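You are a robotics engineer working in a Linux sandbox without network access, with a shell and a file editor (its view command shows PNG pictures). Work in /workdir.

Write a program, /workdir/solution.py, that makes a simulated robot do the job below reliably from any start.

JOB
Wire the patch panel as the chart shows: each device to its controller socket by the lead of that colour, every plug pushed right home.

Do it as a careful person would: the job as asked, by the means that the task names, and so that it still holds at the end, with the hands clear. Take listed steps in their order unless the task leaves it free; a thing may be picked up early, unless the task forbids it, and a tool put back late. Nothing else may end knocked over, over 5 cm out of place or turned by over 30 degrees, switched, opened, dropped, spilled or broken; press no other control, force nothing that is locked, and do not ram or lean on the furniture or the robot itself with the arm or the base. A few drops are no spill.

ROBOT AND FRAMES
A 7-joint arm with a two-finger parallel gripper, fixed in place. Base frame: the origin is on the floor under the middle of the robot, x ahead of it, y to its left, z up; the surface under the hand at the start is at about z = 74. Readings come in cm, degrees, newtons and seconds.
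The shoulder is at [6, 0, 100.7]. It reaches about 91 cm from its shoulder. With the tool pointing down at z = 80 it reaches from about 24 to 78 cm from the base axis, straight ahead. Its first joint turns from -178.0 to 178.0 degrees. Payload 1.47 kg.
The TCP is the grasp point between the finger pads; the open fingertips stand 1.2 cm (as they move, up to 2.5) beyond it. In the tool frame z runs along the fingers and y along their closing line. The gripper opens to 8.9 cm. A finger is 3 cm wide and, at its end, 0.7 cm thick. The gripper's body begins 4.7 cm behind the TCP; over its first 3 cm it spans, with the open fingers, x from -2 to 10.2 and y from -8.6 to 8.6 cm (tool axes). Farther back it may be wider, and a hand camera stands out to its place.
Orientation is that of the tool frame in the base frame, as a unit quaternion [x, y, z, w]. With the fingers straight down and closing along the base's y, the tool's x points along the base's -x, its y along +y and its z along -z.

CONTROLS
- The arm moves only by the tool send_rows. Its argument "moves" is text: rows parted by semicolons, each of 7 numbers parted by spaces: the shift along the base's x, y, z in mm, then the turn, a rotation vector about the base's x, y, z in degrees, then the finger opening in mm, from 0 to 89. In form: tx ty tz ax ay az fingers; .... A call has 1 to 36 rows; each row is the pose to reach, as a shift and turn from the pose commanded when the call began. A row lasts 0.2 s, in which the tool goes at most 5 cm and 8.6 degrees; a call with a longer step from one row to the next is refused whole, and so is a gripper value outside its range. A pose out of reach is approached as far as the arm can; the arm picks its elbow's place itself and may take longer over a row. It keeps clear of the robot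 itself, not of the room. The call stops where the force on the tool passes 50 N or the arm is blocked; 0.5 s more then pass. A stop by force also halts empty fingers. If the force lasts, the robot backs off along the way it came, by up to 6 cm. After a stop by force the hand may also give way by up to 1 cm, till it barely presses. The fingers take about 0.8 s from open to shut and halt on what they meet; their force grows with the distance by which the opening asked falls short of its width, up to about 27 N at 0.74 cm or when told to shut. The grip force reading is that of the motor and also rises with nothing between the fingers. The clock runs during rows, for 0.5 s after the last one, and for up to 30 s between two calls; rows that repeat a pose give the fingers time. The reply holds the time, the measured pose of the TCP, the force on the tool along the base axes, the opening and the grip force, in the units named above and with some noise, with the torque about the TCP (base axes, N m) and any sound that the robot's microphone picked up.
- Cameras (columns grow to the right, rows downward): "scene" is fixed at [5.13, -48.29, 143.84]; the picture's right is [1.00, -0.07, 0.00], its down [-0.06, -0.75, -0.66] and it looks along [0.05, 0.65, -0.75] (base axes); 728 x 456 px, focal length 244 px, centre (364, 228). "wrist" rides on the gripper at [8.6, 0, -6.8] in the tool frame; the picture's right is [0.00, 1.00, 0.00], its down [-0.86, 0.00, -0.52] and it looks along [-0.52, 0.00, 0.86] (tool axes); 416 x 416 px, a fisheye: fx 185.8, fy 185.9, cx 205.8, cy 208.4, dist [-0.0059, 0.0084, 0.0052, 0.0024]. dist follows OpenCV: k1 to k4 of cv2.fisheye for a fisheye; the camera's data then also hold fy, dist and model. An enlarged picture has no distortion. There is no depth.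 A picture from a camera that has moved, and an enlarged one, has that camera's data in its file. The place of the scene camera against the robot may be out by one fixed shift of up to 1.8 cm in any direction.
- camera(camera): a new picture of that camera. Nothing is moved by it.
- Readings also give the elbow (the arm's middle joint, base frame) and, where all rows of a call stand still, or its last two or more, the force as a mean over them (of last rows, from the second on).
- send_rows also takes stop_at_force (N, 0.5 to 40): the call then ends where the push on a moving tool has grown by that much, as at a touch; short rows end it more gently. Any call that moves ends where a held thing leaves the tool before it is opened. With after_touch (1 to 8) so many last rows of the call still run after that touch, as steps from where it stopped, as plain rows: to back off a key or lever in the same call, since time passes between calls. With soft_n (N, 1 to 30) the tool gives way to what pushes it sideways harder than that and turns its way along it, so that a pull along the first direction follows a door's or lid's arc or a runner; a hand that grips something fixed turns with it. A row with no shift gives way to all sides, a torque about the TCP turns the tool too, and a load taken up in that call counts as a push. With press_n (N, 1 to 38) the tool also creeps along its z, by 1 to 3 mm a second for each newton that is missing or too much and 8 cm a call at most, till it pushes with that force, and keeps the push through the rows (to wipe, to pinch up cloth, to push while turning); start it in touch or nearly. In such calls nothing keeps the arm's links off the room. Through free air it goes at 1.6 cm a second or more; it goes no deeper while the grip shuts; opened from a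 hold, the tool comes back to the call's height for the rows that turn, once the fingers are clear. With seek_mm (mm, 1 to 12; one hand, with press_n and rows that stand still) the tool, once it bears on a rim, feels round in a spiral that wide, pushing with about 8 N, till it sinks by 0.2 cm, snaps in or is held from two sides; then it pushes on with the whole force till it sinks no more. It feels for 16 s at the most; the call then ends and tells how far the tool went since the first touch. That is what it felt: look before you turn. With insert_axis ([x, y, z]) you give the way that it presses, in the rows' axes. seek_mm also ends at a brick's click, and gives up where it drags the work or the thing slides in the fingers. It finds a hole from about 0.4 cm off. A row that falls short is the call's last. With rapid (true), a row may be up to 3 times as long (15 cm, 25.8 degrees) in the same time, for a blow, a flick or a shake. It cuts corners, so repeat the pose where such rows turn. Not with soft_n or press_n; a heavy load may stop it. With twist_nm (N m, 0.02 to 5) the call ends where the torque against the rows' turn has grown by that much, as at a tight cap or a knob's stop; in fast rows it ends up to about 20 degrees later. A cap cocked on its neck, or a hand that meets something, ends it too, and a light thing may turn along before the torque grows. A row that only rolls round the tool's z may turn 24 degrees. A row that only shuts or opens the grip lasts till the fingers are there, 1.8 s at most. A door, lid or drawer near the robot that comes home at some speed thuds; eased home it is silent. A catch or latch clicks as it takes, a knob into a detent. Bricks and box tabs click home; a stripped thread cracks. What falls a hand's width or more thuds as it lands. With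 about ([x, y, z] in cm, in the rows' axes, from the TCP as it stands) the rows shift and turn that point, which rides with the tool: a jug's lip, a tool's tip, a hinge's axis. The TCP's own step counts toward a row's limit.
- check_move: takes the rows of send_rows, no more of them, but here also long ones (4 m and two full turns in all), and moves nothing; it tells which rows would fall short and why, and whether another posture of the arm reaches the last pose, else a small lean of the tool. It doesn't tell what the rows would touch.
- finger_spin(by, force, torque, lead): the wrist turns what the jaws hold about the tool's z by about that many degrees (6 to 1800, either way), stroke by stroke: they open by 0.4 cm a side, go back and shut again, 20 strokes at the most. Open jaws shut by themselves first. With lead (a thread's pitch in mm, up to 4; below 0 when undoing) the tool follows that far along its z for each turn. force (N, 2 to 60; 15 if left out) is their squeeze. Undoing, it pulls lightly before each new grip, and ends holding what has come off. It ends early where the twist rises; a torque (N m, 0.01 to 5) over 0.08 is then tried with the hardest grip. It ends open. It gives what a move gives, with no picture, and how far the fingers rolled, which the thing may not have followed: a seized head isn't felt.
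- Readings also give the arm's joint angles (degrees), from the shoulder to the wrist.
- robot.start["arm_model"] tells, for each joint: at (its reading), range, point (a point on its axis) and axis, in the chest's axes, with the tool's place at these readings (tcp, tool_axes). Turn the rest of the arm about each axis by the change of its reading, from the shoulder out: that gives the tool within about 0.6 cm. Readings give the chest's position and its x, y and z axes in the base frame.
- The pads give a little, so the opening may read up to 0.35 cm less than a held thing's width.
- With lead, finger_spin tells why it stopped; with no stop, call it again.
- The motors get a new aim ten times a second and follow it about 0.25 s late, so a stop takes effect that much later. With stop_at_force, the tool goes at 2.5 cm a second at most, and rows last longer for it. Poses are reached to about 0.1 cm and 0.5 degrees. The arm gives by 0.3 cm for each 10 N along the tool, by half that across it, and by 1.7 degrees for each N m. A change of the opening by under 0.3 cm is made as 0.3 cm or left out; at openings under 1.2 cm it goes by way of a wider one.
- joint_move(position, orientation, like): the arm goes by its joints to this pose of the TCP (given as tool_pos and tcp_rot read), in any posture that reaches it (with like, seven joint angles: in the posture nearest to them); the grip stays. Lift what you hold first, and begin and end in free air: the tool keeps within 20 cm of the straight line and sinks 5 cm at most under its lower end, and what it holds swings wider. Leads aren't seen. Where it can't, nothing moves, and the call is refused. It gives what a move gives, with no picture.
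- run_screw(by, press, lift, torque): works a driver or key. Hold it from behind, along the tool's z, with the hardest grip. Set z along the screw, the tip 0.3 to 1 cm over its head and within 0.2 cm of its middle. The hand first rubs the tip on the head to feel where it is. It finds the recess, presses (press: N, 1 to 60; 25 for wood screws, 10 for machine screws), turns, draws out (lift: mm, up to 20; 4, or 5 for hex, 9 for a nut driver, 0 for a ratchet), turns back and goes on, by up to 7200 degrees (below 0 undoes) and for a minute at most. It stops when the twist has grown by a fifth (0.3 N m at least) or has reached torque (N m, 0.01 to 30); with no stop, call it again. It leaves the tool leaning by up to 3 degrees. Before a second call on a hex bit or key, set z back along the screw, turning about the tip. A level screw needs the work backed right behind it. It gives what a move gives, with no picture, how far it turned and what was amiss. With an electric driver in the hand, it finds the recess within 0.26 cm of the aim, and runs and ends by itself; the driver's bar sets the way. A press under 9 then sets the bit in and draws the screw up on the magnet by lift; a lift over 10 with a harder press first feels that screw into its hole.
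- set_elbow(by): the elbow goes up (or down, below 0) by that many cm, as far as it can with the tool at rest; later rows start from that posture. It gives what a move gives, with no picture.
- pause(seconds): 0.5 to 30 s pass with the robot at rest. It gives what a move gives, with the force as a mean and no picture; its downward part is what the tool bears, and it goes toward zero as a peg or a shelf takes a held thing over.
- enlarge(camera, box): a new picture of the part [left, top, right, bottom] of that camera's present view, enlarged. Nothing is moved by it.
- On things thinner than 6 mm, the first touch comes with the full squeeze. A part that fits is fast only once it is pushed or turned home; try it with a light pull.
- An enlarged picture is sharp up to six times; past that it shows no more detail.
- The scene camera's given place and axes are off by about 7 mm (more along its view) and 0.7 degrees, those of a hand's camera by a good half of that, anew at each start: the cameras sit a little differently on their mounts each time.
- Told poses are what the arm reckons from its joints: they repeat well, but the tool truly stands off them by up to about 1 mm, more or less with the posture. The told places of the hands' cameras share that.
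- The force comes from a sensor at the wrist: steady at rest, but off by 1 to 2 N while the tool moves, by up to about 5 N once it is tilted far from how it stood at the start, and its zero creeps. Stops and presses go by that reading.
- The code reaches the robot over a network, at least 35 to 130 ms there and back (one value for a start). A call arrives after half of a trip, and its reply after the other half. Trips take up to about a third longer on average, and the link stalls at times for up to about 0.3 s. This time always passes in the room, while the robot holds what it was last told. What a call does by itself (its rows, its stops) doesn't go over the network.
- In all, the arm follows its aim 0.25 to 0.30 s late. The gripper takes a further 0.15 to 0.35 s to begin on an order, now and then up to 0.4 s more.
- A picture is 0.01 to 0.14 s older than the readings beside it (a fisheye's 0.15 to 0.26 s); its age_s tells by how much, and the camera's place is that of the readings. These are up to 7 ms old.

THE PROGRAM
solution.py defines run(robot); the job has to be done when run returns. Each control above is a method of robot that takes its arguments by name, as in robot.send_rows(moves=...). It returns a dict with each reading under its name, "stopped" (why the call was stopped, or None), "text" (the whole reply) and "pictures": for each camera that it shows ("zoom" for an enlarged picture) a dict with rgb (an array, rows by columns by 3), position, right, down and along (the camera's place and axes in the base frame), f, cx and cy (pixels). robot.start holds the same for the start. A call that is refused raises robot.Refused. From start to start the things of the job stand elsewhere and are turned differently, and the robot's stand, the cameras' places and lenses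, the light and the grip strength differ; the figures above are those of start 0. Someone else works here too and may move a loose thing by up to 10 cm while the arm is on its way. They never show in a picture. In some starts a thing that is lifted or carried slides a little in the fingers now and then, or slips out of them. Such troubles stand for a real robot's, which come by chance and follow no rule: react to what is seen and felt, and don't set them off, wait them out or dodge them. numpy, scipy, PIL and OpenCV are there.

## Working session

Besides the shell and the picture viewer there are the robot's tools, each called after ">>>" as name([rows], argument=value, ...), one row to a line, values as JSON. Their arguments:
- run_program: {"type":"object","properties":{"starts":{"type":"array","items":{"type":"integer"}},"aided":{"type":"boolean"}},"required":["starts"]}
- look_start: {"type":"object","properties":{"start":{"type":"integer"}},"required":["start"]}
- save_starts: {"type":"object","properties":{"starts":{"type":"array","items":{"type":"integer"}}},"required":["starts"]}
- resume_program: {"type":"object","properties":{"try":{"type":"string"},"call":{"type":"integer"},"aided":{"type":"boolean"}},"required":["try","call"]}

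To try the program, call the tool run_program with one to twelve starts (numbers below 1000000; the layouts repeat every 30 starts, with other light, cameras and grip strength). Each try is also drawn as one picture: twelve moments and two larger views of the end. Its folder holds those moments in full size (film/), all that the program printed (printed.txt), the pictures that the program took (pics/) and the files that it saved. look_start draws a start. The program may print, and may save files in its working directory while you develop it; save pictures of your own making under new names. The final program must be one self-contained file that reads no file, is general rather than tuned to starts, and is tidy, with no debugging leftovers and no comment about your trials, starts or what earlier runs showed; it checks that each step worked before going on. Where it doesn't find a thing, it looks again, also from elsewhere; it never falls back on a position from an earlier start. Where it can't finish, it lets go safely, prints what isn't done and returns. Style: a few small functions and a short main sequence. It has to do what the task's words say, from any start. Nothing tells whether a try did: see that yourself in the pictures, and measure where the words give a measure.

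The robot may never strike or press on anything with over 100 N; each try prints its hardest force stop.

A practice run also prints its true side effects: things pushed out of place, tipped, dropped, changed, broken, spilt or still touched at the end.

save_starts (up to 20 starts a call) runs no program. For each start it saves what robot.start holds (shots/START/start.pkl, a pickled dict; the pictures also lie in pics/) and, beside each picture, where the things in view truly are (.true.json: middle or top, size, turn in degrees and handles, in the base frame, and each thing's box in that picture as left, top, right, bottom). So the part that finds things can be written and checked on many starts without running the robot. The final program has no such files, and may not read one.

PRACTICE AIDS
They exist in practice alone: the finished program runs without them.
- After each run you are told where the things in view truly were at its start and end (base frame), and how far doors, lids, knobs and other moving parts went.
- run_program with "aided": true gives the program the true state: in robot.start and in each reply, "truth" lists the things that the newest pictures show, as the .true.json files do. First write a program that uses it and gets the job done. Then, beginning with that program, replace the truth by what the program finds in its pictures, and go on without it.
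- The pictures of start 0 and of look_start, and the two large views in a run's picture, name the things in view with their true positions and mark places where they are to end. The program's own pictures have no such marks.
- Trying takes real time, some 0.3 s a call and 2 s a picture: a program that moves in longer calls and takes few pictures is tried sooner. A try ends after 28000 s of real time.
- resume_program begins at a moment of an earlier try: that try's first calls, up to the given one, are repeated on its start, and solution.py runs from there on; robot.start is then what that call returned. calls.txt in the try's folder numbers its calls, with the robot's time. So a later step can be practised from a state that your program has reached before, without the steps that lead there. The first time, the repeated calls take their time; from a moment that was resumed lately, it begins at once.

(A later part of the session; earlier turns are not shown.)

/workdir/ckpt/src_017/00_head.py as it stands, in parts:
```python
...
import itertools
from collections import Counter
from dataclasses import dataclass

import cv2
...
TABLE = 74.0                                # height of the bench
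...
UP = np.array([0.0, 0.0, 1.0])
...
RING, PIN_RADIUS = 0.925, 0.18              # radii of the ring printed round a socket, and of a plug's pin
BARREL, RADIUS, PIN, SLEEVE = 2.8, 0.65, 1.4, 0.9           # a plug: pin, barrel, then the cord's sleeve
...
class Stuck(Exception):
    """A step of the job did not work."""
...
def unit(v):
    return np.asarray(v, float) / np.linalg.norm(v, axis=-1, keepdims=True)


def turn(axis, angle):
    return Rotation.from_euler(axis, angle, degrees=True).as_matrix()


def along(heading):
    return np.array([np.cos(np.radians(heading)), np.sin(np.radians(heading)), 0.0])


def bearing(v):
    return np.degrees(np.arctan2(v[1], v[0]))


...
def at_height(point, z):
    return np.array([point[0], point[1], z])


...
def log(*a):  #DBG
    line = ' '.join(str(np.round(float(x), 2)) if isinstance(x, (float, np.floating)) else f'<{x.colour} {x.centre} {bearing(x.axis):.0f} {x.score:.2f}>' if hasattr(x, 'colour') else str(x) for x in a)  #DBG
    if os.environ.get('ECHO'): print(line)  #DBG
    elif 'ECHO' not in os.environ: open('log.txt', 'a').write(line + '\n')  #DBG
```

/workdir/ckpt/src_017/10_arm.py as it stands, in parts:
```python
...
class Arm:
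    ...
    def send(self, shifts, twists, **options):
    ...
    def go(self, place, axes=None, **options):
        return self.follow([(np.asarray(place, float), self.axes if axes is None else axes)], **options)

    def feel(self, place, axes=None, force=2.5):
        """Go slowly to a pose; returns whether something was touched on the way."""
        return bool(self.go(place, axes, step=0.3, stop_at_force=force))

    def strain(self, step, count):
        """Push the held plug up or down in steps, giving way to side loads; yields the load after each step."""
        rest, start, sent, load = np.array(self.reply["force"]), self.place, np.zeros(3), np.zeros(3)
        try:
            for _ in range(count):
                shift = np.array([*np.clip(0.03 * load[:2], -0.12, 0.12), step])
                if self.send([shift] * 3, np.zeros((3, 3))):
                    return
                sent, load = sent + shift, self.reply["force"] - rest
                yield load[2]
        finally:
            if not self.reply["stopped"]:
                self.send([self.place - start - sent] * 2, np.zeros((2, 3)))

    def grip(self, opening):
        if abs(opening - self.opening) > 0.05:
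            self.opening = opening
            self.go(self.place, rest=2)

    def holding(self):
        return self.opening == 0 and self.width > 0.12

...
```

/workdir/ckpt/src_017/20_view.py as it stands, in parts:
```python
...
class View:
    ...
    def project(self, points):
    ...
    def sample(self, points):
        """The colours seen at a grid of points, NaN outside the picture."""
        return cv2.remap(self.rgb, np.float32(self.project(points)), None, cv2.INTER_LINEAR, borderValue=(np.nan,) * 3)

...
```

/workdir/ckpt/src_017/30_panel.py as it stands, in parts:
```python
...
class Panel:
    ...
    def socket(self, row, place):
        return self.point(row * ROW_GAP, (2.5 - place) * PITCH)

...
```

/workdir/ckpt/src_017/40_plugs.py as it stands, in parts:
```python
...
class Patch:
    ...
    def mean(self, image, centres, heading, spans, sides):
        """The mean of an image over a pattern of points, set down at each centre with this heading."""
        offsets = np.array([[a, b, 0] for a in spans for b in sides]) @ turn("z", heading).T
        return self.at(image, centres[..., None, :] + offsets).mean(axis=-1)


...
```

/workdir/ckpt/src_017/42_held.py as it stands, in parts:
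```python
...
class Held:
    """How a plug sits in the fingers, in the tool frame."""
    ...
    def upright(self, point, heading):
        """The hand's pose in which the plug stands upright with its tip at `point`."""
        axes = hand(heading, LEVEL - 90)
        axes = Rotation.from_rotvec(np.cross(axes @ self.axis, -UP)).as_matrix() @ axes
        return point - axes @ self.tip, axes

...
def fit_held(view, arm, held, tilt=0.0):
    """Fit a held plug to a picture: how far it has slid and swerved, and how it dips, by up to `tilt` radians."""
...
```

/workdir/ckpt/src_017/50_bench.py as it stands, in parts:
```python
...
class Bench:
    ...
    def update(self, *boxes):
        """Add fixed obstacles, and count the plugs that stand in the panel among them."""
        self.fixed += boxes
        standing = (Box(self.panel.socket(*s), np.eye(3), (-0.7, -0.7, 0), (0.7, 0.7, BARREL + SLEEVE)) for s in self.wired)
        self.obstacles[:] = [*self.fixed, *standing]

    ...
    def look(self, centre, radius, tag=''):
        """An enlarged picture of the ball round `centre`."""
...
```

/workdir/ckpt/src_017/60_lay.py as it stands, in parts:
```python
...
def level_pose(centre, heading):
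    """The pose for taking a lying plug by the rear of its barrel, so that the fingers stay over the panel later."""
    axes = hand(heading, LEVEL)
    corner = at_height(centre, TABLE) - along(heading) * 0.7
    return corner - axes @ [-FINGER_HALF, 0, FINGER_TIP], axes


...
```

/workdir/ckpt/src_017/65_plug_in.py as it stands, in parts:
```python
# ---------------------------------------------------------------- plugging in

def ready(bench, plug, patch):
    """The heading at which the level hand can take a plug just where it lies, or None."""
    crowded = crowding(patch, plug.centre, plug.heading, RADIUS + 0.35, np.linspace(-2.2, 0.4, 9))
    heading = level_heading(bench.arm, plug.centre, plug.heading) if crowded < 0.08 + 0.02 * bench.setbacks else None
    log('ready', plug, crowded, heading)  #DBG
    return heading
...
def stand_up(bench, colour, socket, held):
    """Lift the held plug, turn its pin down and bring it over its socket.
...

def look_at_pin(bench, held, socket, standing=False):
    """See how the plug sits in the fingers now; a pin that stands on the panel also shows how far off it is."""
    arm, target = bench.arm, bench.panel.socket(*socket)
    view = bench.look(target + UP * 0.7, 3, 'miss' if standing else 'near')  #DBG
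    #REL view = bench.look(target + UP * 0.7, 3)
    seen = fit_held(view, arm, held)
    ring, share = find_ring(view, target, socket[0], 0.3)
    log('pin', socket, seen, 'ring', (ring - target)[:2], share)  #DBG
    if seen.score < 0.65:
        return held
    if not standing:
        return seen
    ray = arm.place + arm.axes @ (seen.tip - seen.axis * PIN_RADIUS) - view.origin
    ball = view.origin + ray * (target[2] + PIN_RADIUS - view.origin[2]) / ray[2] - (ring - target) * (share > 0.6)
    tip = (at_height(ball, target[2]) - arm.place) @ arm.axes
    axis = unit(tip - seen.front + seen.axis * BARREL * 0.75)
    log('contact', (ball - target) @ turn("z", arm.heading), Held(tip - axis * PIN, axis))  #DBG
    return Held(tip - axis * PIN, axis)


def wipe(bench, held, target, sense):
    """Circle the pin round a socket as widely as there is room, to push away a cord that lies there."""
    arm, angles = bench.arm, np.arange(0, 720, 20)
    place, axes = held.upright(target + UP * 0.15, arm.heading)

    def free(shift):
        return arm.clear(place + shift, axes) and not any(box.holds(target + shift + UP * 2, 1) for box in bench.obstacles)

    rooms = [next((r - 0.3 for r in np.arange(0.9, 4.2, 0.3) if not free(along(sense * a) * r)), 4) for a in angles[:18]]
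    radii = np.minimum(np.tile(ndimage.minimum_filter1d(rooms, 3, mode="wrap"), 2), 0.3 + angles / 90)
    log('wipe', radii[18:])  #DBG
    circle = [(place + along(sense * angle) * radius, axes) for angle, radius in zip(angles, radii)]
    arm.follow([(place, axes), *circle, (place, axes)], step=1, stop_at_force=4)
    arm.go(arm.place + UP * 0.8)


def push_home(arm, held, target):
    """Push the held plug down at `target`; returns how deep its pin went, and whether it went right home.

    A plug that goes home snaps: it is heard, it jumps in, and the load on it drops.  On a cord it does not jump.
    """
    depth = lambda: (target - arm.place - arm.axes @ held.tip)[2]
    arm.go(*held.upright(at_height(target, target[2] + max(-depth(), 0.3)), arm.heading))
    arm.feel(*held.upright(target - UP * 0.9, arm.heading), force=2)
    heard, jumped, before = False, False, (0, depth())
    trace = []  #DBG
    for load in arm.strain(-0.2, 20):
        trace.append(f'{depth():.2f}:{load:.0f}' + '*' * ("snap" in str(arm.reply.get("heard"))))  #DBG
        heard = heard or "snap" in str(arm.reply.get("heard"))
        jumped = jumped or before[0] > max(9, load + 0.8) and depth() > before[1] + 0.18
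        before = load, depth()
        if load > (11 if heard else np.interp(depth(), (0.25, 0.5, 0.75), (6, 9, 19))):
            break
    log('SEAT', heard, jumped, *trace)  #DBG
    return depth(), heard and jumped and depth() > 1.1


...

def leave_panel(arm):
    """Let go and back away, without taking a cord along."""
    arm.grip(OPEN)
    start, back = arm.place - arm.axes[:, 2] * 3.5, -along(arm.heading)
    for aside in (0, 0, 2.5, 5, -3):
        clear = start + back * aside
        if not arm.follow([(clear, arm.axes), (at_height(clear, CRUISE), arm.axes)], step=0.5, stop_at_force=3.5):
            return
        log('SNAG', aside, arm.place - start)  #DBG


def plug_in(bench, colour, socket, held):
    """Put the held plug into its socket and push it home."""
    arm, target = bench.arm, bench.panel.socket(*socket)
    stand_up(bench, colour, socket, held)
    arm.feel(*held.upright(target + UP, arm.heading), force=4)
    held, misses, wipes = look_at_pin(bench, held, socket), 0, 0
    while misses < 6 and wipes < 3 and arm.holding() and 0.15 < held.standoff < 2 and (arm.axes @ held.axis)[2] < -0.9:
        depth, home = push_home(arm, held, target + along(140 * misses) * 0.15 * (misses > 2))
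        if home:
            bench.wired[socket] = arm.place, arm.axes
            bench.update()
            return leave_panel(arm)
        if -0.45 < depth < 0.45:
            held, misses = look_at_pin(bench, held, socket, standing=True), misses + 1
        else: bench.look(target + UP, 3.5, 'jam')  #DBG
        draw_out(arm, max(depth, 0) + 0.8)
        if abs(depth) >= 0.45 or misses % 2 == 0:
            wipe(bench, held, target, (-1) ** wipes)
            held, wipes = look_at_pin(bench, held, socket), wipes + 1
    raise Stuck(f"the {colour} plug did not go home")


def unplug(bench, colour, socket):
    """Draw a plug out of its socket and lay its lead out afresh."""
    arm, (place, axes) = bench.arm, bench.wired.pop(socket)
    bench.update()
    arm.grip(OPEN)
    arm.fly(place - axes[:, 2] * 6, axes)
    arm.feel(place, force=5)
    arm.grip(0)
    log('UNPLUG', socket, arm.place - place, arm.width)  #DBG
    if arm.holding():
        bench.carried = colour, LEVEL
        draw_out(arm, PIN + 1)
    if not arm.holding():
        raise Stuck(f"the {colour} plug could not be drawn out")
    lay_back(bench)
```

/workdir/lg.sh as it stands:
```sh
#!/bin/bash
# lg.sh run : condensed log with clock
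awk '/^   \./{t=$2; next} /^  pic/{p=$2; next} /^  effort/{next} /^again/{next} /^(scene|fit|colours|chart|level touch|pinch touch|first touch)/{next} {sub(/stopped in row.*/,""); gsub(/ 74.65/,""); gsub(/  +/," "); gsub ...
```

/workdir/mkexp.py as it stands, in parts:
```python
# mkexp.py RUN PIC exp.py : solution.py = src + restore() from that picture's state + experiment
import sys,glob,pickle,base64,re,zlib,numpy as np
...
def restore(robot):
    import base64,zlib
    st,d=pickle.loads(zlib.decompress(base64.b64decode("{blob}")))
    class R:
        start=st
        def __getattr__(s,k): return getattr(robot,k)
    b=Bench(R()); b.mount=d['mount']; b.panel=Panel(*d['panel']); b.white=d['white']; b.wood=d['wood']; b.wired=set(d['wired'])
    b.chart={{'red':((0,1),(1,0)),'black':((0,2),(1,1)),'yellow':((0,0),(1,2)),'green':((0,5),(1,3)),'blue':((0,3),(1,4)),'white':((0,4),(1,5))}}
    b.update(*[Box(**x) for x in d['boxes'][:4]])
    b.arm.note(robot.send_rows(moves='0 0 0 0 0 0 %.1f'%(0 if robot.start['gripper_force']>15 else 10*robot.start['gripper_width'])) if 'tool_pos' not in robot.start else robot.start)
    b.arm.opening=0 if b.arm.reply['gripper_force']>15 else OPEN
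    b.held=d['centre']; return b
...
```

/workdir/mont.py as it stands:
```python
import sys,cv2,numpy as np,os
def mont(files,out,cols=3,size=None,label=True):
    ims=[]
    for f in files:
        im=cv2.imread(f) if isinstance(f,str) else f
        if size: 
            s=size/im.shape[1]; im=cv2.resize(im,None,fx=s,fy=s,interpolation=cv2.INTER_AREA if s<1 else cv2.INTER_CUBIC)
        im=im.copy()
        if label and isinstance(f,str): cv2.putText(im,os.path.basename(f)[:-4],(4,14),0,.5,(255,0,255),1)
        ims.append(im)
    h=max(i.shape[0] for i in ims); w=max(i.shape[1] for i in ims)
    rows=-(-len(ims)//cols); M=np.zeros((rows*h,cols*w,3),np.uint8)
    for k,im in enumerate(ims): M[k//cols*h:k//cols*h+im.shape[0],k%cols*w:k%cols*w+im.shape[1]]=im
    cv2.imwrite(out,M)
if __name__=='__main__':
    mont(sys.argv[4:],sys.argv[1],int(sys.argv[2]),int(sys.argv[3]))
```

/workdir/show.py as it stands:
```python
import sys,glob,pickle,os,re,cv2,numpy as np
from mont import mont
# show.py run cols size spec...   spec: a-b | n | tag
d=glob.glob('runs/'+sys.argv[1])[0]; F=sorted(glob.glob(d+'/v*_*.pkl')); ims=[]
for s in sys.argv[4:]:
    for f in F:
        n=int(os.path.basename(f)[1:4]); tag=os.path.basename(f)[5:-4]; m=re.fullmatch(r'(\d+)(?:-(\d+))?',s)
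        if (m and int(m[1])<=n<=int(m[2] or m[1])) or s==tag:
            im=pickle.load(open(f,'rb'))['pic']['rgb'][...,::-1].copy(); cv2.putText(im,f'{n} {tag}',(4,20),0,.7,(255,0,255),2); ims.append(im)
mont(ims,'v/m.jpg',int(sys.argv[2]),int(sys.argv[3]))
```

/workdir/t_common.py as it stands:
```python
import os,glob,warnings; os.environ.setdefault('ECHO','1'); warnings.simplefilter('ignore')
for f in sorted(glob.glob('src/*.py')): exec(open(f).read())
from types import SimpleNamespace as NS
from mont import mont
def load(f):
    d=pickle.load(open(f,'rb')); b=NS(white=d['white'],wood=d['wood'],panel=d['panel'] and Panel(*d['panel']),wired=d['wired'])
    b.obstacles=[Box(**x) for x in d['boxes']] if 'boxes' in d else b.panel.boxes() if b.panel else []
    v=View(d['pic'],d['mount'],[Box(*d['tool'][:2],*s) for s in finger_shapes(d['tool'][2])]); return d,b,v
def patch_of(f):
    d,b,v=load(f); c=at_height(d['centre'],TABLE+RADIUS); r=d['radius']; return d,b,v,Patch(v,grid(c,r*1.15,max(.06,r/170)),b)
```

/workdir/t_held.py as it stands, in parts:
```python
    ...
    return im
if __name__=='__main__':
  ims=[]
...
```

```bash
cd /workdir && cat > t_side.py <<'E'
import sys,glob,re,pickle,numpy as np
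exec(open('t_common.py').read())
for spec in sys.argv[1:]:
  run,ns=spec.split(':')
  for n in map(int,ns.split(',')):
    L=open(f'runs/017_start{run}/log.txt').read().split('\n')
    i=next(k for k,l in enumerate(L) if l.startswith(f'  pic {n} '))
    d=pickle.load(open(glob.glob(f'runs/017_start{run}/v{n:03d}_*')[0],'rb')); h=bearing(np.cross(UP,d['tool'][1][:,1])); R=turn('z',h)
    tgt=d['centre']-UP*.7
    rows=[]
    for l in L[i:]:
        if l.startswith('SEAT'): break
        m=re.match(r'   \. \S+ \[(.*?)\] \[(.*?)\]',l)
        if m: rows.append((np.array(m[1].split(),float),np.array(m[2].split(','),float),'row' in l))
    k=max(j for j,r in enumerate(rows) if r[2])
    print(run,n,'h',round(h),l[:16],L[i+1][11:48],' '.join(str(np.round((rows[j][0]-tgt)@R,2)) for j in (k,k+5,-2)))
E
python t_side.py 18:18,20 18:74,76 18:86,88 18:93,95 8:48,50 3:33,35 6:86,88 2:69,71,73 8:95,99 1:136,138
```

```text
18 18 h 118 SEAT False False <off0.77 y-0.01 p1 w-1 sc0.77> ring [ [ 1.68 -0.14  5.07] [ 1.83 -0.17  4.35] [ 1.88 -0.23  4.24]
18 20 h 118 SEAT True True 0 <off0.67 y-0.06 p1 w0 sc0.81> ring [  [ 1.88 -0.03  4.93] [ 1.92 -0.06  4.27] [ 1.97 -0.05  3.65]
18 74 h 130 SEAT False False <off0.67 y-0.31 p1 w4 sc0.92> ring [- [1.74 0.12 4.98] [1.85 0.12 4.28] [1.89 0.15 4.05]
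18 76 h 130 SEAT True True 0 <off0.67 y-0.19 p1 w3 sc0.92> ring [  [1.84 0.04 4.89] [1.88 0.03 4.24] [2.03 0.1  3.49]
18 86 h 118 SEAT False False <off0.65 y-0.03 p1 w0 sc0.70> ring [- [ 1.77 -0.02  4.84] [ 1.8  -0.04  4.26] [ 1.87 -0.05  3.94]
18 88 h 118 SEAT True True 0 <off0.63 y-0.02 p1 w-1 sc0.60> ring [ [ 1.8  -0.05  4.74] [ 1.8  -0.06  4.23] [ 1.94 -0.07  3.54]
18 93 h 130 SEAT False False <off0.57 y0.09 p2 w-3 sc0.89> ring [  [ 1.76 -0.23  4.83] [ 1.79 -0.2   4.3 ] [ 1.86 -0.3   4.15]
18 95 h 130 SEAT True True 0 <off0.53 y-0.12 p2 w1 sc0.89> ring [  [ 1.74 -0.16  4.94] [ 1.78 -0.05  4.3 ] [ 1.88 -0.05  3.6 ]
8 48 h 118 SEAT False False <off0.64 y-0.01 p1 w-1 sc0.79> ring [ [ 1.76 -0.06  4.71] [ 1.82 -0.08  4.25] [ 1.89 -0.07  4.01]
8 50 h 118 SEAT True True 0 <off0.64 y-0.01 p1 w-1 sc0.77> ring [ [ 1.86 -0.04  4.75] [ 1.91 -0.04  4.16] [ 2.02 -0.03  3.54]
3 33 h -118 SEAT False False <off0.82 y-0.26 p0 w4 sc0.82> ring [- [1.98 0.19 4.96] [1.91 0.26 4.25] [1.95 0.32 4.05]
3 35 h -118 SEAT True True 0 <off0.79 y-0.02 p0 w2 sc0.74> ring [- [1.93 0.11 4.85] [1.96 0.19 4.21] [1.96 0.16 3.59]
6 86 h -118 SEAT False False <off0.68 y-0.03 p3 w2 sc0.80> ring [0 [1.59 0.19 4.84] [1.58 0.21 4.21] [1.61 0.16 3.81]
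6 88 h -118 SEAT True True 0 <off0.50 y-0.06 p3 w2 sc0.74> ring [0 [1.67 0.17 4.6 ] [1.68 0.17 3.95] [1.67 0.15 3.34]
2 69 h -130 SEAT False False <off0.88 y0.43 p1 w-7 sc0.88> ring [  [ 1.72 -0.24  5.1 ] [ 1.78 -0.17  4.44] [ 1.8  -0.17  4.14]
2 71 h -130 SEAT False False <off0.78 y0.19 p1 w-4 sc0.90> ring [  [ 1.76 -0.17  5.13] [ 1.77 -0.13  4.43] [ 1.71 -0.06  4.16]
2 73 h -130 SEAT True True 0 <off0.75 y0.10 p1 w-3 sc0.93> ring [  [ 1.79 -0.11  4.77] [ 1.82 -0.07  4.29] [ 1.87 -0.02  3.59]
8 95 h 130 SEAT False False <off0.58 y-0.23 p-0 w5 sc0.89> ring [ [1.95 0.19 4.78] [1.98 0.23 4.18] [1.98 0.25 3.93]
8 99 h 130 SEAT True True 0 <off0.56 y-0.08 p-0 w0 sc0.87> ring [ [ 1.91 -0.02  4.64] [ 2.01 -0.04  4.05] [2.1  0.01 3.43]
1 136 h -130 SEAT False False <off0.54 y-0.11 p1 w2 sc0.71> ring [  [1.9  0.04 4.67] [1.89 0.1  4.15] [1.93 0.11 3.86]
1 138 h -130 SEAT True True 0 <off0.50 y-0.01 p1 w-0 sc0.97> ring [ [ 1.97 -0.02  4.6 ] [ 1.96 -0.02  4.01] [ 2.   -0.04  3.44]
```

```bash
cd /workdir && python - <<'E'
import re
def sub(f,a,b):
    s=open(f).read(); assert s.count(a)==1,(f,a,s.count(a)); open(f,'w').write(s.replace(a,b))
def between(f,a,b,new):
    s=open(f).read(); i=s.index(a); j=s.index(b,i); open(f,'w').write(s[:i]+new+s[j:])
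sub('src/00_head.py','from collections import Counter\n','from collections import Counter\nfrom contextlib import contextmanager\n')
between('src/10_arm.py','    def strain(self','    def grip(self','''    @contextmanager
    def pressing(self):
        """Lends a function for small moves against something, which returns the load; takes the load off at the end."""
        rest, start, sent = np.array(self.reply["force"]), self.place, [np.zeros(3)]

        def nudge(*shifts):
            if self.send([*shifts, shifts[-1], shifts[-1]], np.zeros((len(shifts) + 2, 3))):
                raise Stuck("the hand was stopped at the panel")
            sent.append(shifts[-1])
            return self.reply["force"] - rest

        yield nudge
        self.send([self.place - start - sum(sent)] * 2, np.zeros((2, 3)))

''')
f='src/65_plug_in.py'
between(f,'def look_at_pin','def wipe','''def look_at_pin(bench, held, target):
    """How the plug sits in the fingers now, as far as that can be seen."""
    seen = fit_held(bench.look(target + UP * 0.7, 3, 'near'), bench.arm, held)
    log('pin', seen)  #DBG
    return seen if seen.score > 0.65 else held


''')
between(f,'def push_home','def leave_panel','''def dab_for_hole(arm, nudge):
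    """Dab a pin that stands on the panel round about till it sinks; returns how far the hand went, or None."""
    surface, last = arm.place[2], np.zeros(3)
    for offset in DABS @ turn("z", arm.heading).T:
        step, last = offset - last, offset
        nudge(UP * 0.7, UP * 0.8, UP * 0.8 + step, UP * 0.7 + step, UP * 0.3 + step, step)
        if arm.place[2] < surface - 0.13:
            log('dab', offset @ turn("z", arm.heading), surface - arm.place[2])  #DBG
            return offset
    return None


def push_home(arm, held, target):
    """Push the held plug down at `target`, rocking it if it binds; returns whether it went right home.

    A plug that goes home is heard to snap, jumps in and sheds its load, all at once.  On a cord it does not.
    """
    depth = lambda: (target - arm.place - arm.axes @ held.tip)[2]
    arm.go(*held.upright(at_height(target, target[2] + max(-depth(), 0.3)), arm.heading))
    arm.go(*held.upright(target + UP * 0.2, arm.heading), step=0.3, rest=2, stop_at_force=3)
    ahead, astray, load, snapped = along(arm.heading), 0.0, np.zeros(3), False
    trace = []  #DBG
    with arm.pressing() as nudge:
        for _ in range(24):
            before = depth(), load[2]
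            back = np.clip(astray, -0.12, 0.12) * (depth() > 0.3)       # turns a plug that has swung back in the fingers
            step, astray = np.array([*np.clip(0.015 * load[:2], -0.1, 0.1), -0.2]) - ahead * back, astray - back
            rocking = [step + along(angle) * 0.2 for angle in range(0, 400, 45)] if load[2] > 15.5 else []
            load = nudge(*rocking, step)
            snapped = "snap" in str(arm.reply.get("heard"))
            trace.append(f'{depth():.2f}:{load[2]:.0f}' + '*' * snapped + 'r' * bool(rocking))  #DBG
            if snapped or load[2] > 19:
                break
            if load[2] > np.interp(depth(), (0.25, 0.45, 0.5), (5, 9, 19)):
                offset = dab_for_hole(arm, nudge) if depth() > -0.6 else None
                if offset is None:
                    break
                astray, load = astray + offset @ ahead, np.zeros(3)
        home = snapped and depth() > max(before[0] + 0.3, 1.1) and load[2] < before[1] - 1
        if home:
            nudge(UP * -0.15)
    log('SEAT', home, *trace)  #DBG
    return home


def draw_out(arm, height):
    """Lift the held plug out of a socket, till the hand is at this height."""
    load = np.zeros(3)
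    with arm.pressing() as nudge:
        for _ in range(12):
            if arm.place[2] < height - 0.6:
                load = nudge(np.array([*np.clip(0.015 * load[:2], -0.1, 0.1), 0.3]))
    arm.go(at_height(arm.place, height))


''')
between(f,'def plug_in','def unplug','''def plug_in(bench, colour, socket, held):
    """Put the held plug into its socket and push it home."""
    arm, target = bench.arm, bench.panel.socket(*socket)
    stand_up(bench, colour, socket, held)
    arm.feel(*held.upright(target + UP, arm.heading), force=4)
    for attempt in range(4):
        if attempt:
            wipe(bench, held, target, (-1) ** attempt)
        held = look_at_pin(bench, held, target)
        if not (arm.holding() and 0.15 < held.standoff < 2):
            break
        if push_home(arm, held, target):
            bench.wired[socket] = arm.place, arm.axes
            bench.update()
            return leave_panel(arm)
        bench.look(target + UP, 3.5, 'jam')  #DBG
        draw_out(arm, max(held.upright(target + UP * 0.8, arm.heading)[0][2], arm.place[2]))
    raise Stuck(f"the {colour} plug did not go home")


''')
sub(f,'draw_out(arm, PIN + 1)','draw_out(arm, place[2] + PIN + 1)')
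sub(f,'# ---------------------------------------------------------------- plugging in\n','''# ---------------------------------------------------------------- plugging in

# Where to feel for a hole: mostly along the camera's line of sight, in which a picture does not place the pin well.
DABS = np.array(sorted(((0.2 * a + 0.1 * (b % 2), 0.17 * b, 0) for a in range(-4, 4) for b in range(-2, 3) if a or b),
                       key=lambda offset: np.hypot(offset[0] + 0.15, 2.2 * offset[1]))[:24])

''')
s=open('mkexp.py').read().replace("b.wired=set(d['wired'])","b.wired={s:None for s in d['wired']}"); open('mkexp.py','w').write(s)
E
cat > exp.py <<'E'
def run(robot):
    b=restore(robot); arm=b.arm; target=b.held-UP*.7
    place0,level=level_pose(UP*(TABLE+RADIUS),0)
    tip=(target+UP-arm.place)@arm.axes; axis=-UP@arm.axes
    held=Held(tip-axis*PIN,axis); h0=arm.heading
    held=look_at_pin(b,held,target)
    def wrong(h,pitch,yaw):
        G=h.front-h.axis*1.7; side=np.array([0,1.,0])
        a=unit(h.axis+np.radians(pitch)*np.cross(h.axis,side)); f=G+a*1.7; tip=f+a*PIN
        a=unit(a+np.radians(yaw)*side); return Held(tip-a*PIN,a)
    for pitch,yaw in ((0,0),(0,4),(0,-4),(6,0),(-6,0),(0,6),(10,3),(-10,-3),(0,-6),(0,0)):
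        if not arm.holding() or held.standoff<.1: break
        log('TRIAL',pitch,yaw,held)
        push_home(arm,wrong(held,pitch,yaw),target); b.look(target+UP,3.5,'jam')
        draw_out(arm,held.upright(target+UP,h0)[0][2]); arm.go(*held.upright(target+UP,h0))
        held=look_at_pin(b,held,target)
E
python mkexp.py 017_start18 18 exp.py; python -c "
exec(open('t_common.py').read()); print(DABS[:,:2].T)"
```

```text
[[-0.2  -0.4   0.2  -0.1  -0.1  -0.3  -0.3   0.1   0.1  -0.6  -0.5  -0.5   0.4   0.3   0.3  -0.8  -0.7  -0.7  -0.2  -0.2   0.5   0.5   0.6   0.  ]
 [ 0.    0.    0.   -0.17  0.17 -0.17  0.17 -0.17  0.17  0.   -0.17  0.17  0.   -0.17  0.17  0.   -0.17  0.17 -0.34  0.34 -0.17  0.17  0.   -0.34]]Traceback (most recent call last):
  File "/workdir/mkexp.py", line 19, in <module>
    b=Bench(R()); b.mount=d['mount']; b.panel=Panel(*d['panel']); b.white=d['white']; b.wood=d['wood']; b.wired={s:None for s in d['wired']}
                                                                                                                 ^
NameError: name 's' is not defined. Did you mean: 'st'?
```

```bash
cd /workdir && sed -i "s/b.wired={s:None for s in d\['wired'\]}/b.wired=dict.fromkeys(d['wired'])/" mkexp.py && python mkexp.py 017_start18 18 exp.py
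```

```text
clock 103.8
['62 103.8 s send_rows\n', '63 103.9 s enlarge\n']
```

>>> resume_program(try="017_start18", call=62, aided=true)

```text
start 18: the program ran to its end; ended at 230 s after 100 calls; force stops 0; side effects: patch blue lead a is still touched; picture: runs/018_start18/film.png
truly, at the start (base frame, cm): patch lead middle [67.7, 42.3, 74.2]; plug middle [56.1, 43.6, 74.6], turned -86.0 degrees; plug middle [56.4, 39.6, 74.6], turned -86.0 degrees; patch lead middle [71.0, 26.1, 74.2]; plug middle [59.6, 28.8, 74.6], turned -93.0 degrees; plug middle [59.4, 24.8, 74.6], turned -93.0 degrees; patch lead middle [52.5, 19.3, 74.2]; plug middle [41.2, 15.9, 74.6], turned -59.0 degrees; plug middle [43.3, 12.5, 74.6], turned -59.0 degrees; patch lead middle [61.4, -27.4, 74.2]; plug middle [50.9, -22.0, 74.6], turned -98.0 degrees; plug middle [50.3, -25.9, 74.6], turned -98.0 degrees; patch lead middle [49.4, -20.4, 76.5]; plug middle [38.5, -21.9, 74.6], turned -73.0 degrees; plug middle [39.7, -25.7, 74.6], turned -73.0 degrees; patch lead middle [71.7, -39.9, 74.2]
truly, at the end (base frame, cm): patch lead middle [67.7, 42.3, 74.2]; patch lead middle [71.0, 26.1, 74.2]; plug middle [41.2, 15.9, 74.6], turned -59.0 degrees; plug middle [43.3, 12.5, 74.6], turned -59.0 degrees; patch lead middle [61.4, -27.4, 74.2]; plug middle [50.9, -22.0, 74.6], turned -98.0 degrees; plug middle [50.3, -25.9, 74.6], turned -98.0 degrees; patch lead middle [47.4, -15.7, 77.4]; plug middle [51.6, -6.8, 81.2], turned -162.0 degrees; plug middle [42.8, -31.4, 74.7], turned -176.0 degrees; patch lead middle [71.7, -39.9, 74.2]; plug middle [60.2, -42.0, 74.6], turned -70.0 degrees; plug middle [61.6, -45.8, 74.6], turned -70.0 degrees; wiring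 chart middle [85.1, -4.2, 87.3], turned -96.0 degrees
```

```bash
cd /workdir && ./lg.sh 018_start18 | cut -c1-170; grep -E '^(SEAT)' runs/018_start18/log.txt; cat runs/018_start18/printed.txt
```

```text
103 p1 pin <off0.76 y0.02 p1 w-0 sc0.77>
103 p1 TRIAL 0 0 <off0.76 y0.02 p1 w-0 sc0.77>
123 p1 SEAT True -0.06:0 0.14:1 0.28:2 0.39:5 0.66:3 0.75:6 0.80:9 0.85:11 0.92:14 0.96:17 1.41:10*r
135 p3 pin <off0.66 y-0.06 p1 w-0 sc0.76>
135 p3 TRIAL 0 4 <off0.66 y-0.06 p1 w-0 sc0.76>
164 p3 dab [-0.6 -0. 0. ] 0.14
182 p3 SEAT False 0.11:0 0.21:2 0.29:5 0.34:7 0.51:8 0.53:10 0.59:12 0.69:14 0.97:11 1.25:11 1.46:11 1.59:13 1.67:14 
196 p5 pin <off0.15 y0.03 p1 w-5 sc0.68>
196 p5 TRIAL 0 -4 <off0.15 y0.03 p1 w-5 sc0.68>
219 p5 SEAT False 0.00:0 0.17:-0 0.37:0 0.57:-1 0.76:-0 0.98:-0 1.19:-0 1.39:-0 1.52:2 1.53:5 1.56:10 1.58:14 1.57:19
230 p7 pin <off0.09 y0.04 p1 w-12 sc0.75>
SEAT True -0.06:0 0.14:1 0.28:2 0.39:5 0.66:3 0.75:6 0.80:9 0.85:11 0.92:14 0.96:17 1.41:10*r
SEAT False 0.11:0 0.21:2 0.29:5 0.34:7 0.51:8 0.53:10 0.59:12 0.69:14 0.97:11 1.25:11 1.46:11 1.59:13 1.67:14 1.80:16 2.01:15r 2.02:20
SEAT False 0.00:0 0.17:-0 0.37:0 0.57:-1 0.76:-0 0.98:-0 1.19:-0 1.39:-0 1.52:2 1.53:5 1.56:10 1.58:14 1.57:19 1.58:23r
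```

```bash
cd /workdir && python show.py 018_start18 4 480 1-7; awk '/TRIAL 0 4/{p=1} /SEAT False/{if(p)exit} p' runs/018_start18/log.txt | cut -c1-80
```

```text
TRIAL 0 4 <off0.66 y-0.06 p1 w-0 sc0.76>
   . 136.0 [51.31 -5.71 83.51] [0.1, 0.2, -0.6] 1.29 27.4 [-47  10  49 135 -55  
   . 137.8 [51.3  -5.65 82.44] [-0.1, 0.1, -0.5] 1.29 28.5 [-46  12  48 135 -58 
   . 139.0 [51.29 -5.64 82.23] [-0.2, 0.4, -0.2] 1.29 27.3 [-46  13  48 135 -58 
   . 140.2 [51.29 -5.62 82.13] [1.1, 1.6, 1.4] 1.29 27.6 [-46  13  48 135 -59  4
   . 141.5 [51.29 -5.62 82.04] [-0.3, 1.3, 4.1] 1.29 27.8 [-46  13  47 135 -59  
   . 142.7 [51.29 -5.65 81.99] [-1.6, 1.0, 6.5] 1.29 27.4 [-46  13  47 135 -59  
   . 144.9 [51.54 -5.88 82.3 ] [-1.9, -1.2, 12.7] 1.29 27.8 [-45  13  47 135 -59
   . 147.1 [51.67 -6.07 82.28] [-2.5, -1.6, 12.1] 1.32 27.7 [-45  13  47 134 -60
   . 149.3 [51.32 -5.56 82.24] [-2.6, -2.3, 11.7] 1.32 28.1 [-45  13  47 135 -59
   . 151.6 [51.6  -5.78 82.17] [-1.9, -1.8, 10.8] 1.32 27.6 [-44  13  46 134 -59
   . 153.8 [51.23 -5.95 82.13] [-1.9, -2.1, 8.5] 1.32 28.3 [-47  13  49 135 -60 
   . 156.1 [51.68 -5.92 82.07] [-1.3, -1.6, 7.8] 1.32 28.3 [-46  14  48 134 -60 
   . 158.3 [51.33 -6.15 82.  ] [-2.0, -1.7, 6.7] 1.32 27.7 [-47  14  48 135 -60 
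   . 160.5 [51.42 -5.55 81.94] [-1.6, -1.0, 4.9] 1.32 28.2 [-46  14  48 135 -60 
   . 162.7 [51.15 -5.72 81.89] [-1.4, -1.3, 4.8] 1.32 28.2 [-46  13  48 135 -60 
   . 164.9 [51.58 -6.26 81.85] [-1.5, -1.4, 3.5] 1.32 27.9 [-46  14  47 134 -60 
dab [-0.6 -0.   0. ] 0.14
   . 166.2 [51.59 -6.27 81.81] [-1.4, -2.8, 7.6] 1.32 28.2 [-46  14  47 134 -60 
   . 167.4 [51.63 -6.28 81.79] [-0.8, -4.1, 9.4] 1.32 28.4 [-46  14  47 134 -61 
   . 168.6 [51.66 -6.31 81.71] [0.4, -5.3, 12.0] 1.32 27.7 [-45  14  46 134 -61 
   . 169.8 [51.69 -6.38 81.61] [1.6, -6.8, 13.6] 1.32 27.8 [-45  15  46 134 -62 
   . 171.1 [51.6  -6.3  81.34] [2.3, -5.6, 10.6] 1.32 27.7 [-45  15  46 135 -62 
   . 172.3 [51.65 -6.37 81.06] [1.8, -5.9, 10.5] 1.32 27.6 [-45  16  46 134 -63 
   . 173.5 [51.65 -6.49 80.85] [1.7, -4.8, 10.9] 1.29 27.1 [-45  16  45 134 -64 
   . 174.7 [51.7  -6.53 80.73] [1.0, -4.7, 12.6] 1.29 27.5 [-45  16  45 134 -64 
   . 175.9 [51.7  -6.58 80.65] [0.1, -4.1, 13.7] 1.29 27.6 [-45  16  45 134 -64 
   . 177.2 [51.7  -6.61 80.52] [-0.4, -4.1, 15.7] 1.29 27.2 [-44  17  45 134 -64
   . 180.2 [51.76 -6.64 80.31] [-0.2, -4.3, 14.9] 1.29 28.2 [-44  17  44 134 -65
   . 181.4 [51.76 -6.65 80.3 ] [-2.3, -2.8, 19.8] 1.29 28.1 [-44  17  44 134 -65
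   . 182.4 [51.65 -6.65 80.32] [0.1, 0.5, 0.3] 1.29 27.8 [-44  17  45 134 -64  4
```

View /workdir/v/m.jpg

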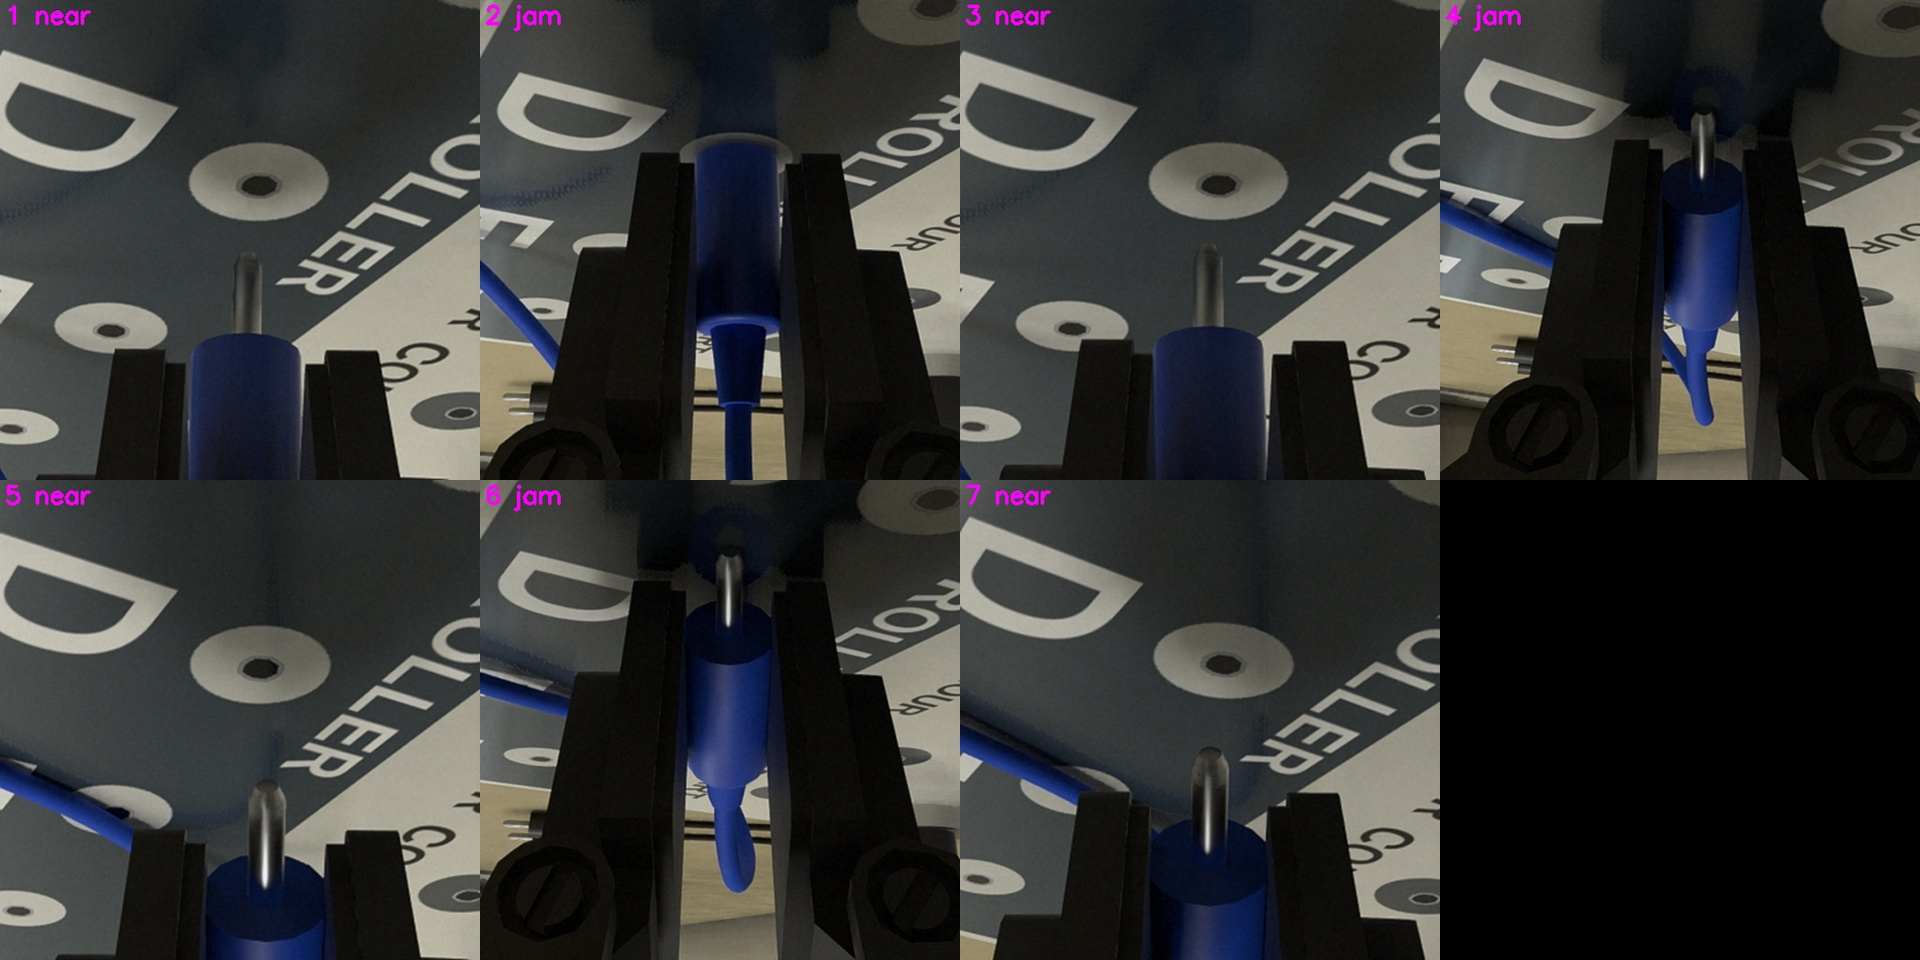

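```bash
cd /workdir && cat > t_rear.py <<'E'
import sys; exec(open('t_common.py').read())
place0,level=level_pose(UP*(TABLE+RADIUS),0)
NOM=Held(([BARREL/2,0,TABLE+RADIUS]-place0)@level, np.array([1.,0,0])@level)
def draw(v,arm,h,tag,k=1.5):
    im=np.ascontiguousarray(v.picture['rgb'][...,::-1]); im=np.uint8(255*(im/255.)**.6)
    F=arm.place+arm.axes@h.front; A=arm.axes@h.axis; s=unit(np.cross(F-v.origin,A)); n=np.cross(A,s); n*=-np.sign(n@(F-v.origin)); o=np.cross(s,unit(F-v.origin))
    P=[F+RADIUS*(np.cos(a)*n+np.sin(a)*s) for a in np.linspace(-1.2,1.2,5)]+[F+A*l+s*r for l in(.55,1.15) for r in(-PIN_RADIUS,PIN_RADIUS)]+[F+A*PIN]
    P+=[F-A*BARREL+RADIUS*(np.cos(a)*n+np.sin(a)*s) for a in np.linspace(0,6.28,13)]
    P+=[F-A*(BARREL+SLEEVE)+.3*(np.cos(a)*n+np.sin(a)*s) for a in np.linspace(0,6.28,5)]
    c=v.project(F-A*1.2); x0,y0=int(max(0,c[0]-70)),int(max(0,min(c[1]-180,im.shape[0]-360)))
    im=cv2.resize(im[y0:y0+360,x0:x0+140],None,fx=k,fy=k,interpolation=cv2.INTER_CUBIC)
    for p in v.project(P): cv2.circle(im,(int((p[0]-x0+.5)*k),int((p[1]-y0+.5)*k)),1,(255,0,255),-1)
    for i,t in enumerate(tag.split('|')): cv2.putText(im,t,(2,14+16*i),0,.5,(0,255,255),1)
    return im
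if __name__=='__main__':
  ims=[]
  for run in ('017_start0','017_start18','017_start6'):
    for f in sorted(glob.glob(f'runs/{run}/v*_held.pkl'))[:12:2]:
        d,b,v=load(f); arm=NS(place=d['tool'][0],axes=d['tool'][1])
        nom=Held((at_height(arm.place+arm.axes@NOM.front,TABLE+RADIUS)-arm.place)@arm.axes,NOM.axis); h=fit_held(v,arm,nom,.42)
        ims.append(draw(v,arm,h,f[-13:-9]+'|'+str(h)[15:]))
  print(v.rgb.shape,v.focal)
  cv2.imwrite('v/m.jpg',np.vstack([np.hstack(ims[:9]),np.hstack(ims[9:18])]))
E
python t_rear.py
```

```text
(416, 416, 3) [926.5 926.5]
```

View /workdir/v/m.jpg

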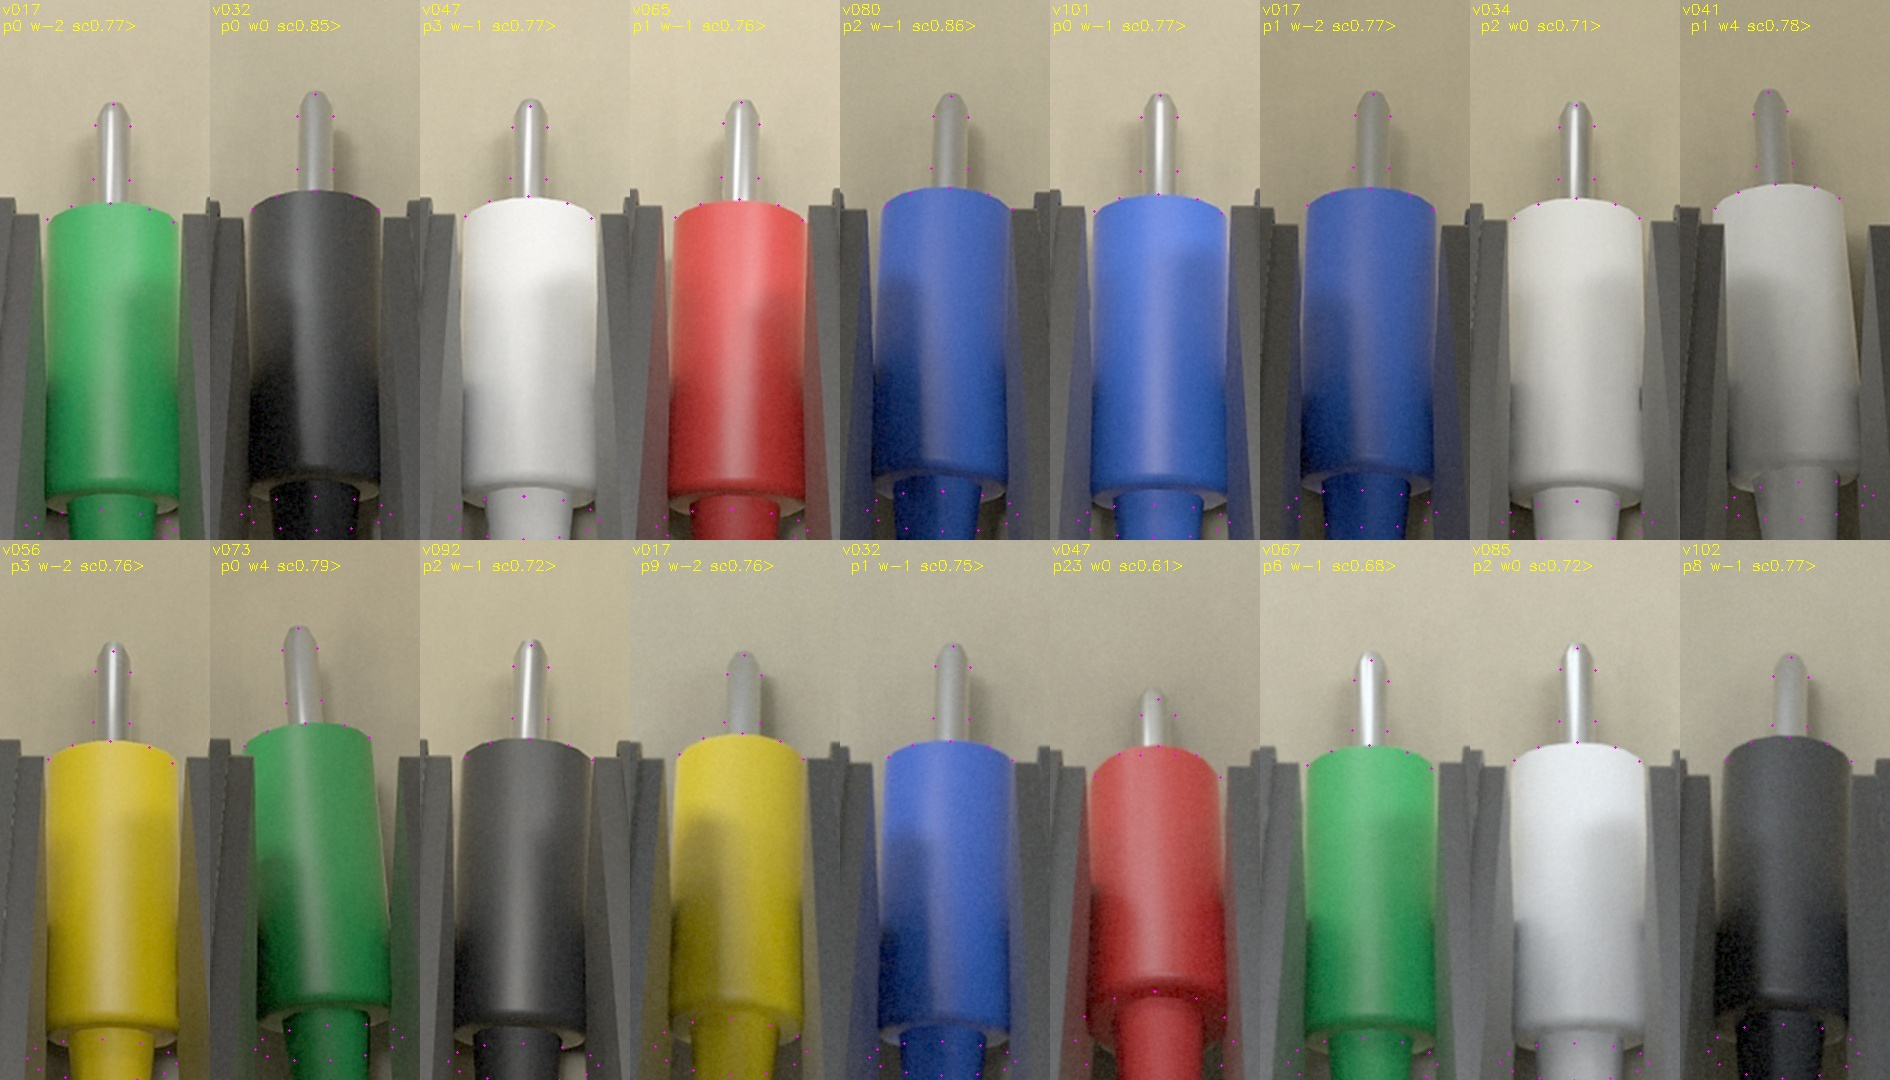

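```bash
cd /workdir && cat > t_avg.py <<'E'
import sys; exec(open('t_rear.py').read().split("if __name__")[0])
acc={'held':[],'near':[]}
for run in sorted(glob.glob('runs/017*'))[:5]:
  h=None
  for f in sorted(glob.glob(f'{run}/v*_held.pkl')+glob.glob(f'{run}/v*_near.pkl')):
    d,b,v=load(f); arm=NS(place=d['tool'][0],axes=d['tool'][1])
    if d['tag']=='held':
        nom=Held((at_height(arm.place+arm.axes@NOM.front,TABLE+RADIUS)-arm.place)@arm.axes,NOM.axis); h=fit_held(v,arm,nom,0)
        if h.score<.75: h=None; continue
        g=h
    elif h is None: continue
    else:
        g=fit_held(v,arm,h); h=None
        if g.score<.85: continue
    F=arm.place+arm.axes@g.front; A=arm.axes@g.axis; s=unit(np.cross(F-v.origin,A))
    P=F+np.arange(1.8,-3.3,-.01)[:,None,None]*A+np.arange(-.8,.8,.01)[None,:,None]*s
    L=np.log(v.sample(P)+12); gr=np.sqrt(sum((ndimage.gaussian_filter(L[...,c],1.2,order=o)**2) for c in range(3) for o in((0,1),(1,0))))
    acc[d['tag']].append(np.tanh(gr*5/.35))
ims=[]
for k,a in acc.items():
    m=np.nan_to_num(np.nanmean(a,0)); print(k,len(a)); im=cv2.cvtColor(cv2.resize(np.uint8(255*m/m.max()),None,fx=2,fy=2),cv2.COLOR_GRAY2BGR)
    for l in np.arange(-3.2,1.81,.2): y=int((1.8-l)*200); cv2.line(im,(0,y),(14,y),(0,255,255)); cv2.putText(im,f'{l:.1f}',(16,y+4),0,.4,(0,255,255))
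    for x in np.arange(-.6,.61,.2): cv2.line(im,(int((x+.8)*200),0),(int((x+.8)*200),14),(0,255,255))
    ims.append(im)
    c=m[:,76:85].mean(1); print([round(1.8-i*.01,2) for i in range(3,len(c)-3) if c[i]==c[i-3:i+4].max() and c[i]>.2])
n=np.cross(A,s); n*=-np.sign(n@(F-v.origin)); print('camera along/near',(v.origin-F)@A,(v.origin-F)@n)
cv2.imwrite('v/m.jpg',np.hstack(ims))
E
python t_avg.py
```

```text
held 43
[1.43, 1.33, 0.94, 0.31, 0.19, 0.13, 0.09, 0.03, -0.01, -0.05, -0.09, -0.16, -0.31, -0.4, -0.56, -0.65, -0.83, -0.91, -1.04, -1.08, -1.13, -1.31, -1.39, -1.46, -1.59, -1.71, -1.8, -1.92, -2.08, -2.15, -2.39, -2.51, -2.68, -2.84, -2.91, -2.97, -3.06, -3.13]
near 12
[1.44, 1.3, 1.19, 1.09, 0.84, 0.73, 0.67, 0.61, 0.44, 0.3, 0.17, 0.12, 0.04, -0.05, -0.1, -0.16, -0.29, -0.37, -0.46, -0.52, -0.56, -0.74, -0.79, -0.86, -0.91, -0.95, -1.01, -1.12, -1.21, -1.27, -1.34, -1.44, -1.48, -1.54, -1.58]
camera along/near -11.484148077884077 10.817006780272454
```

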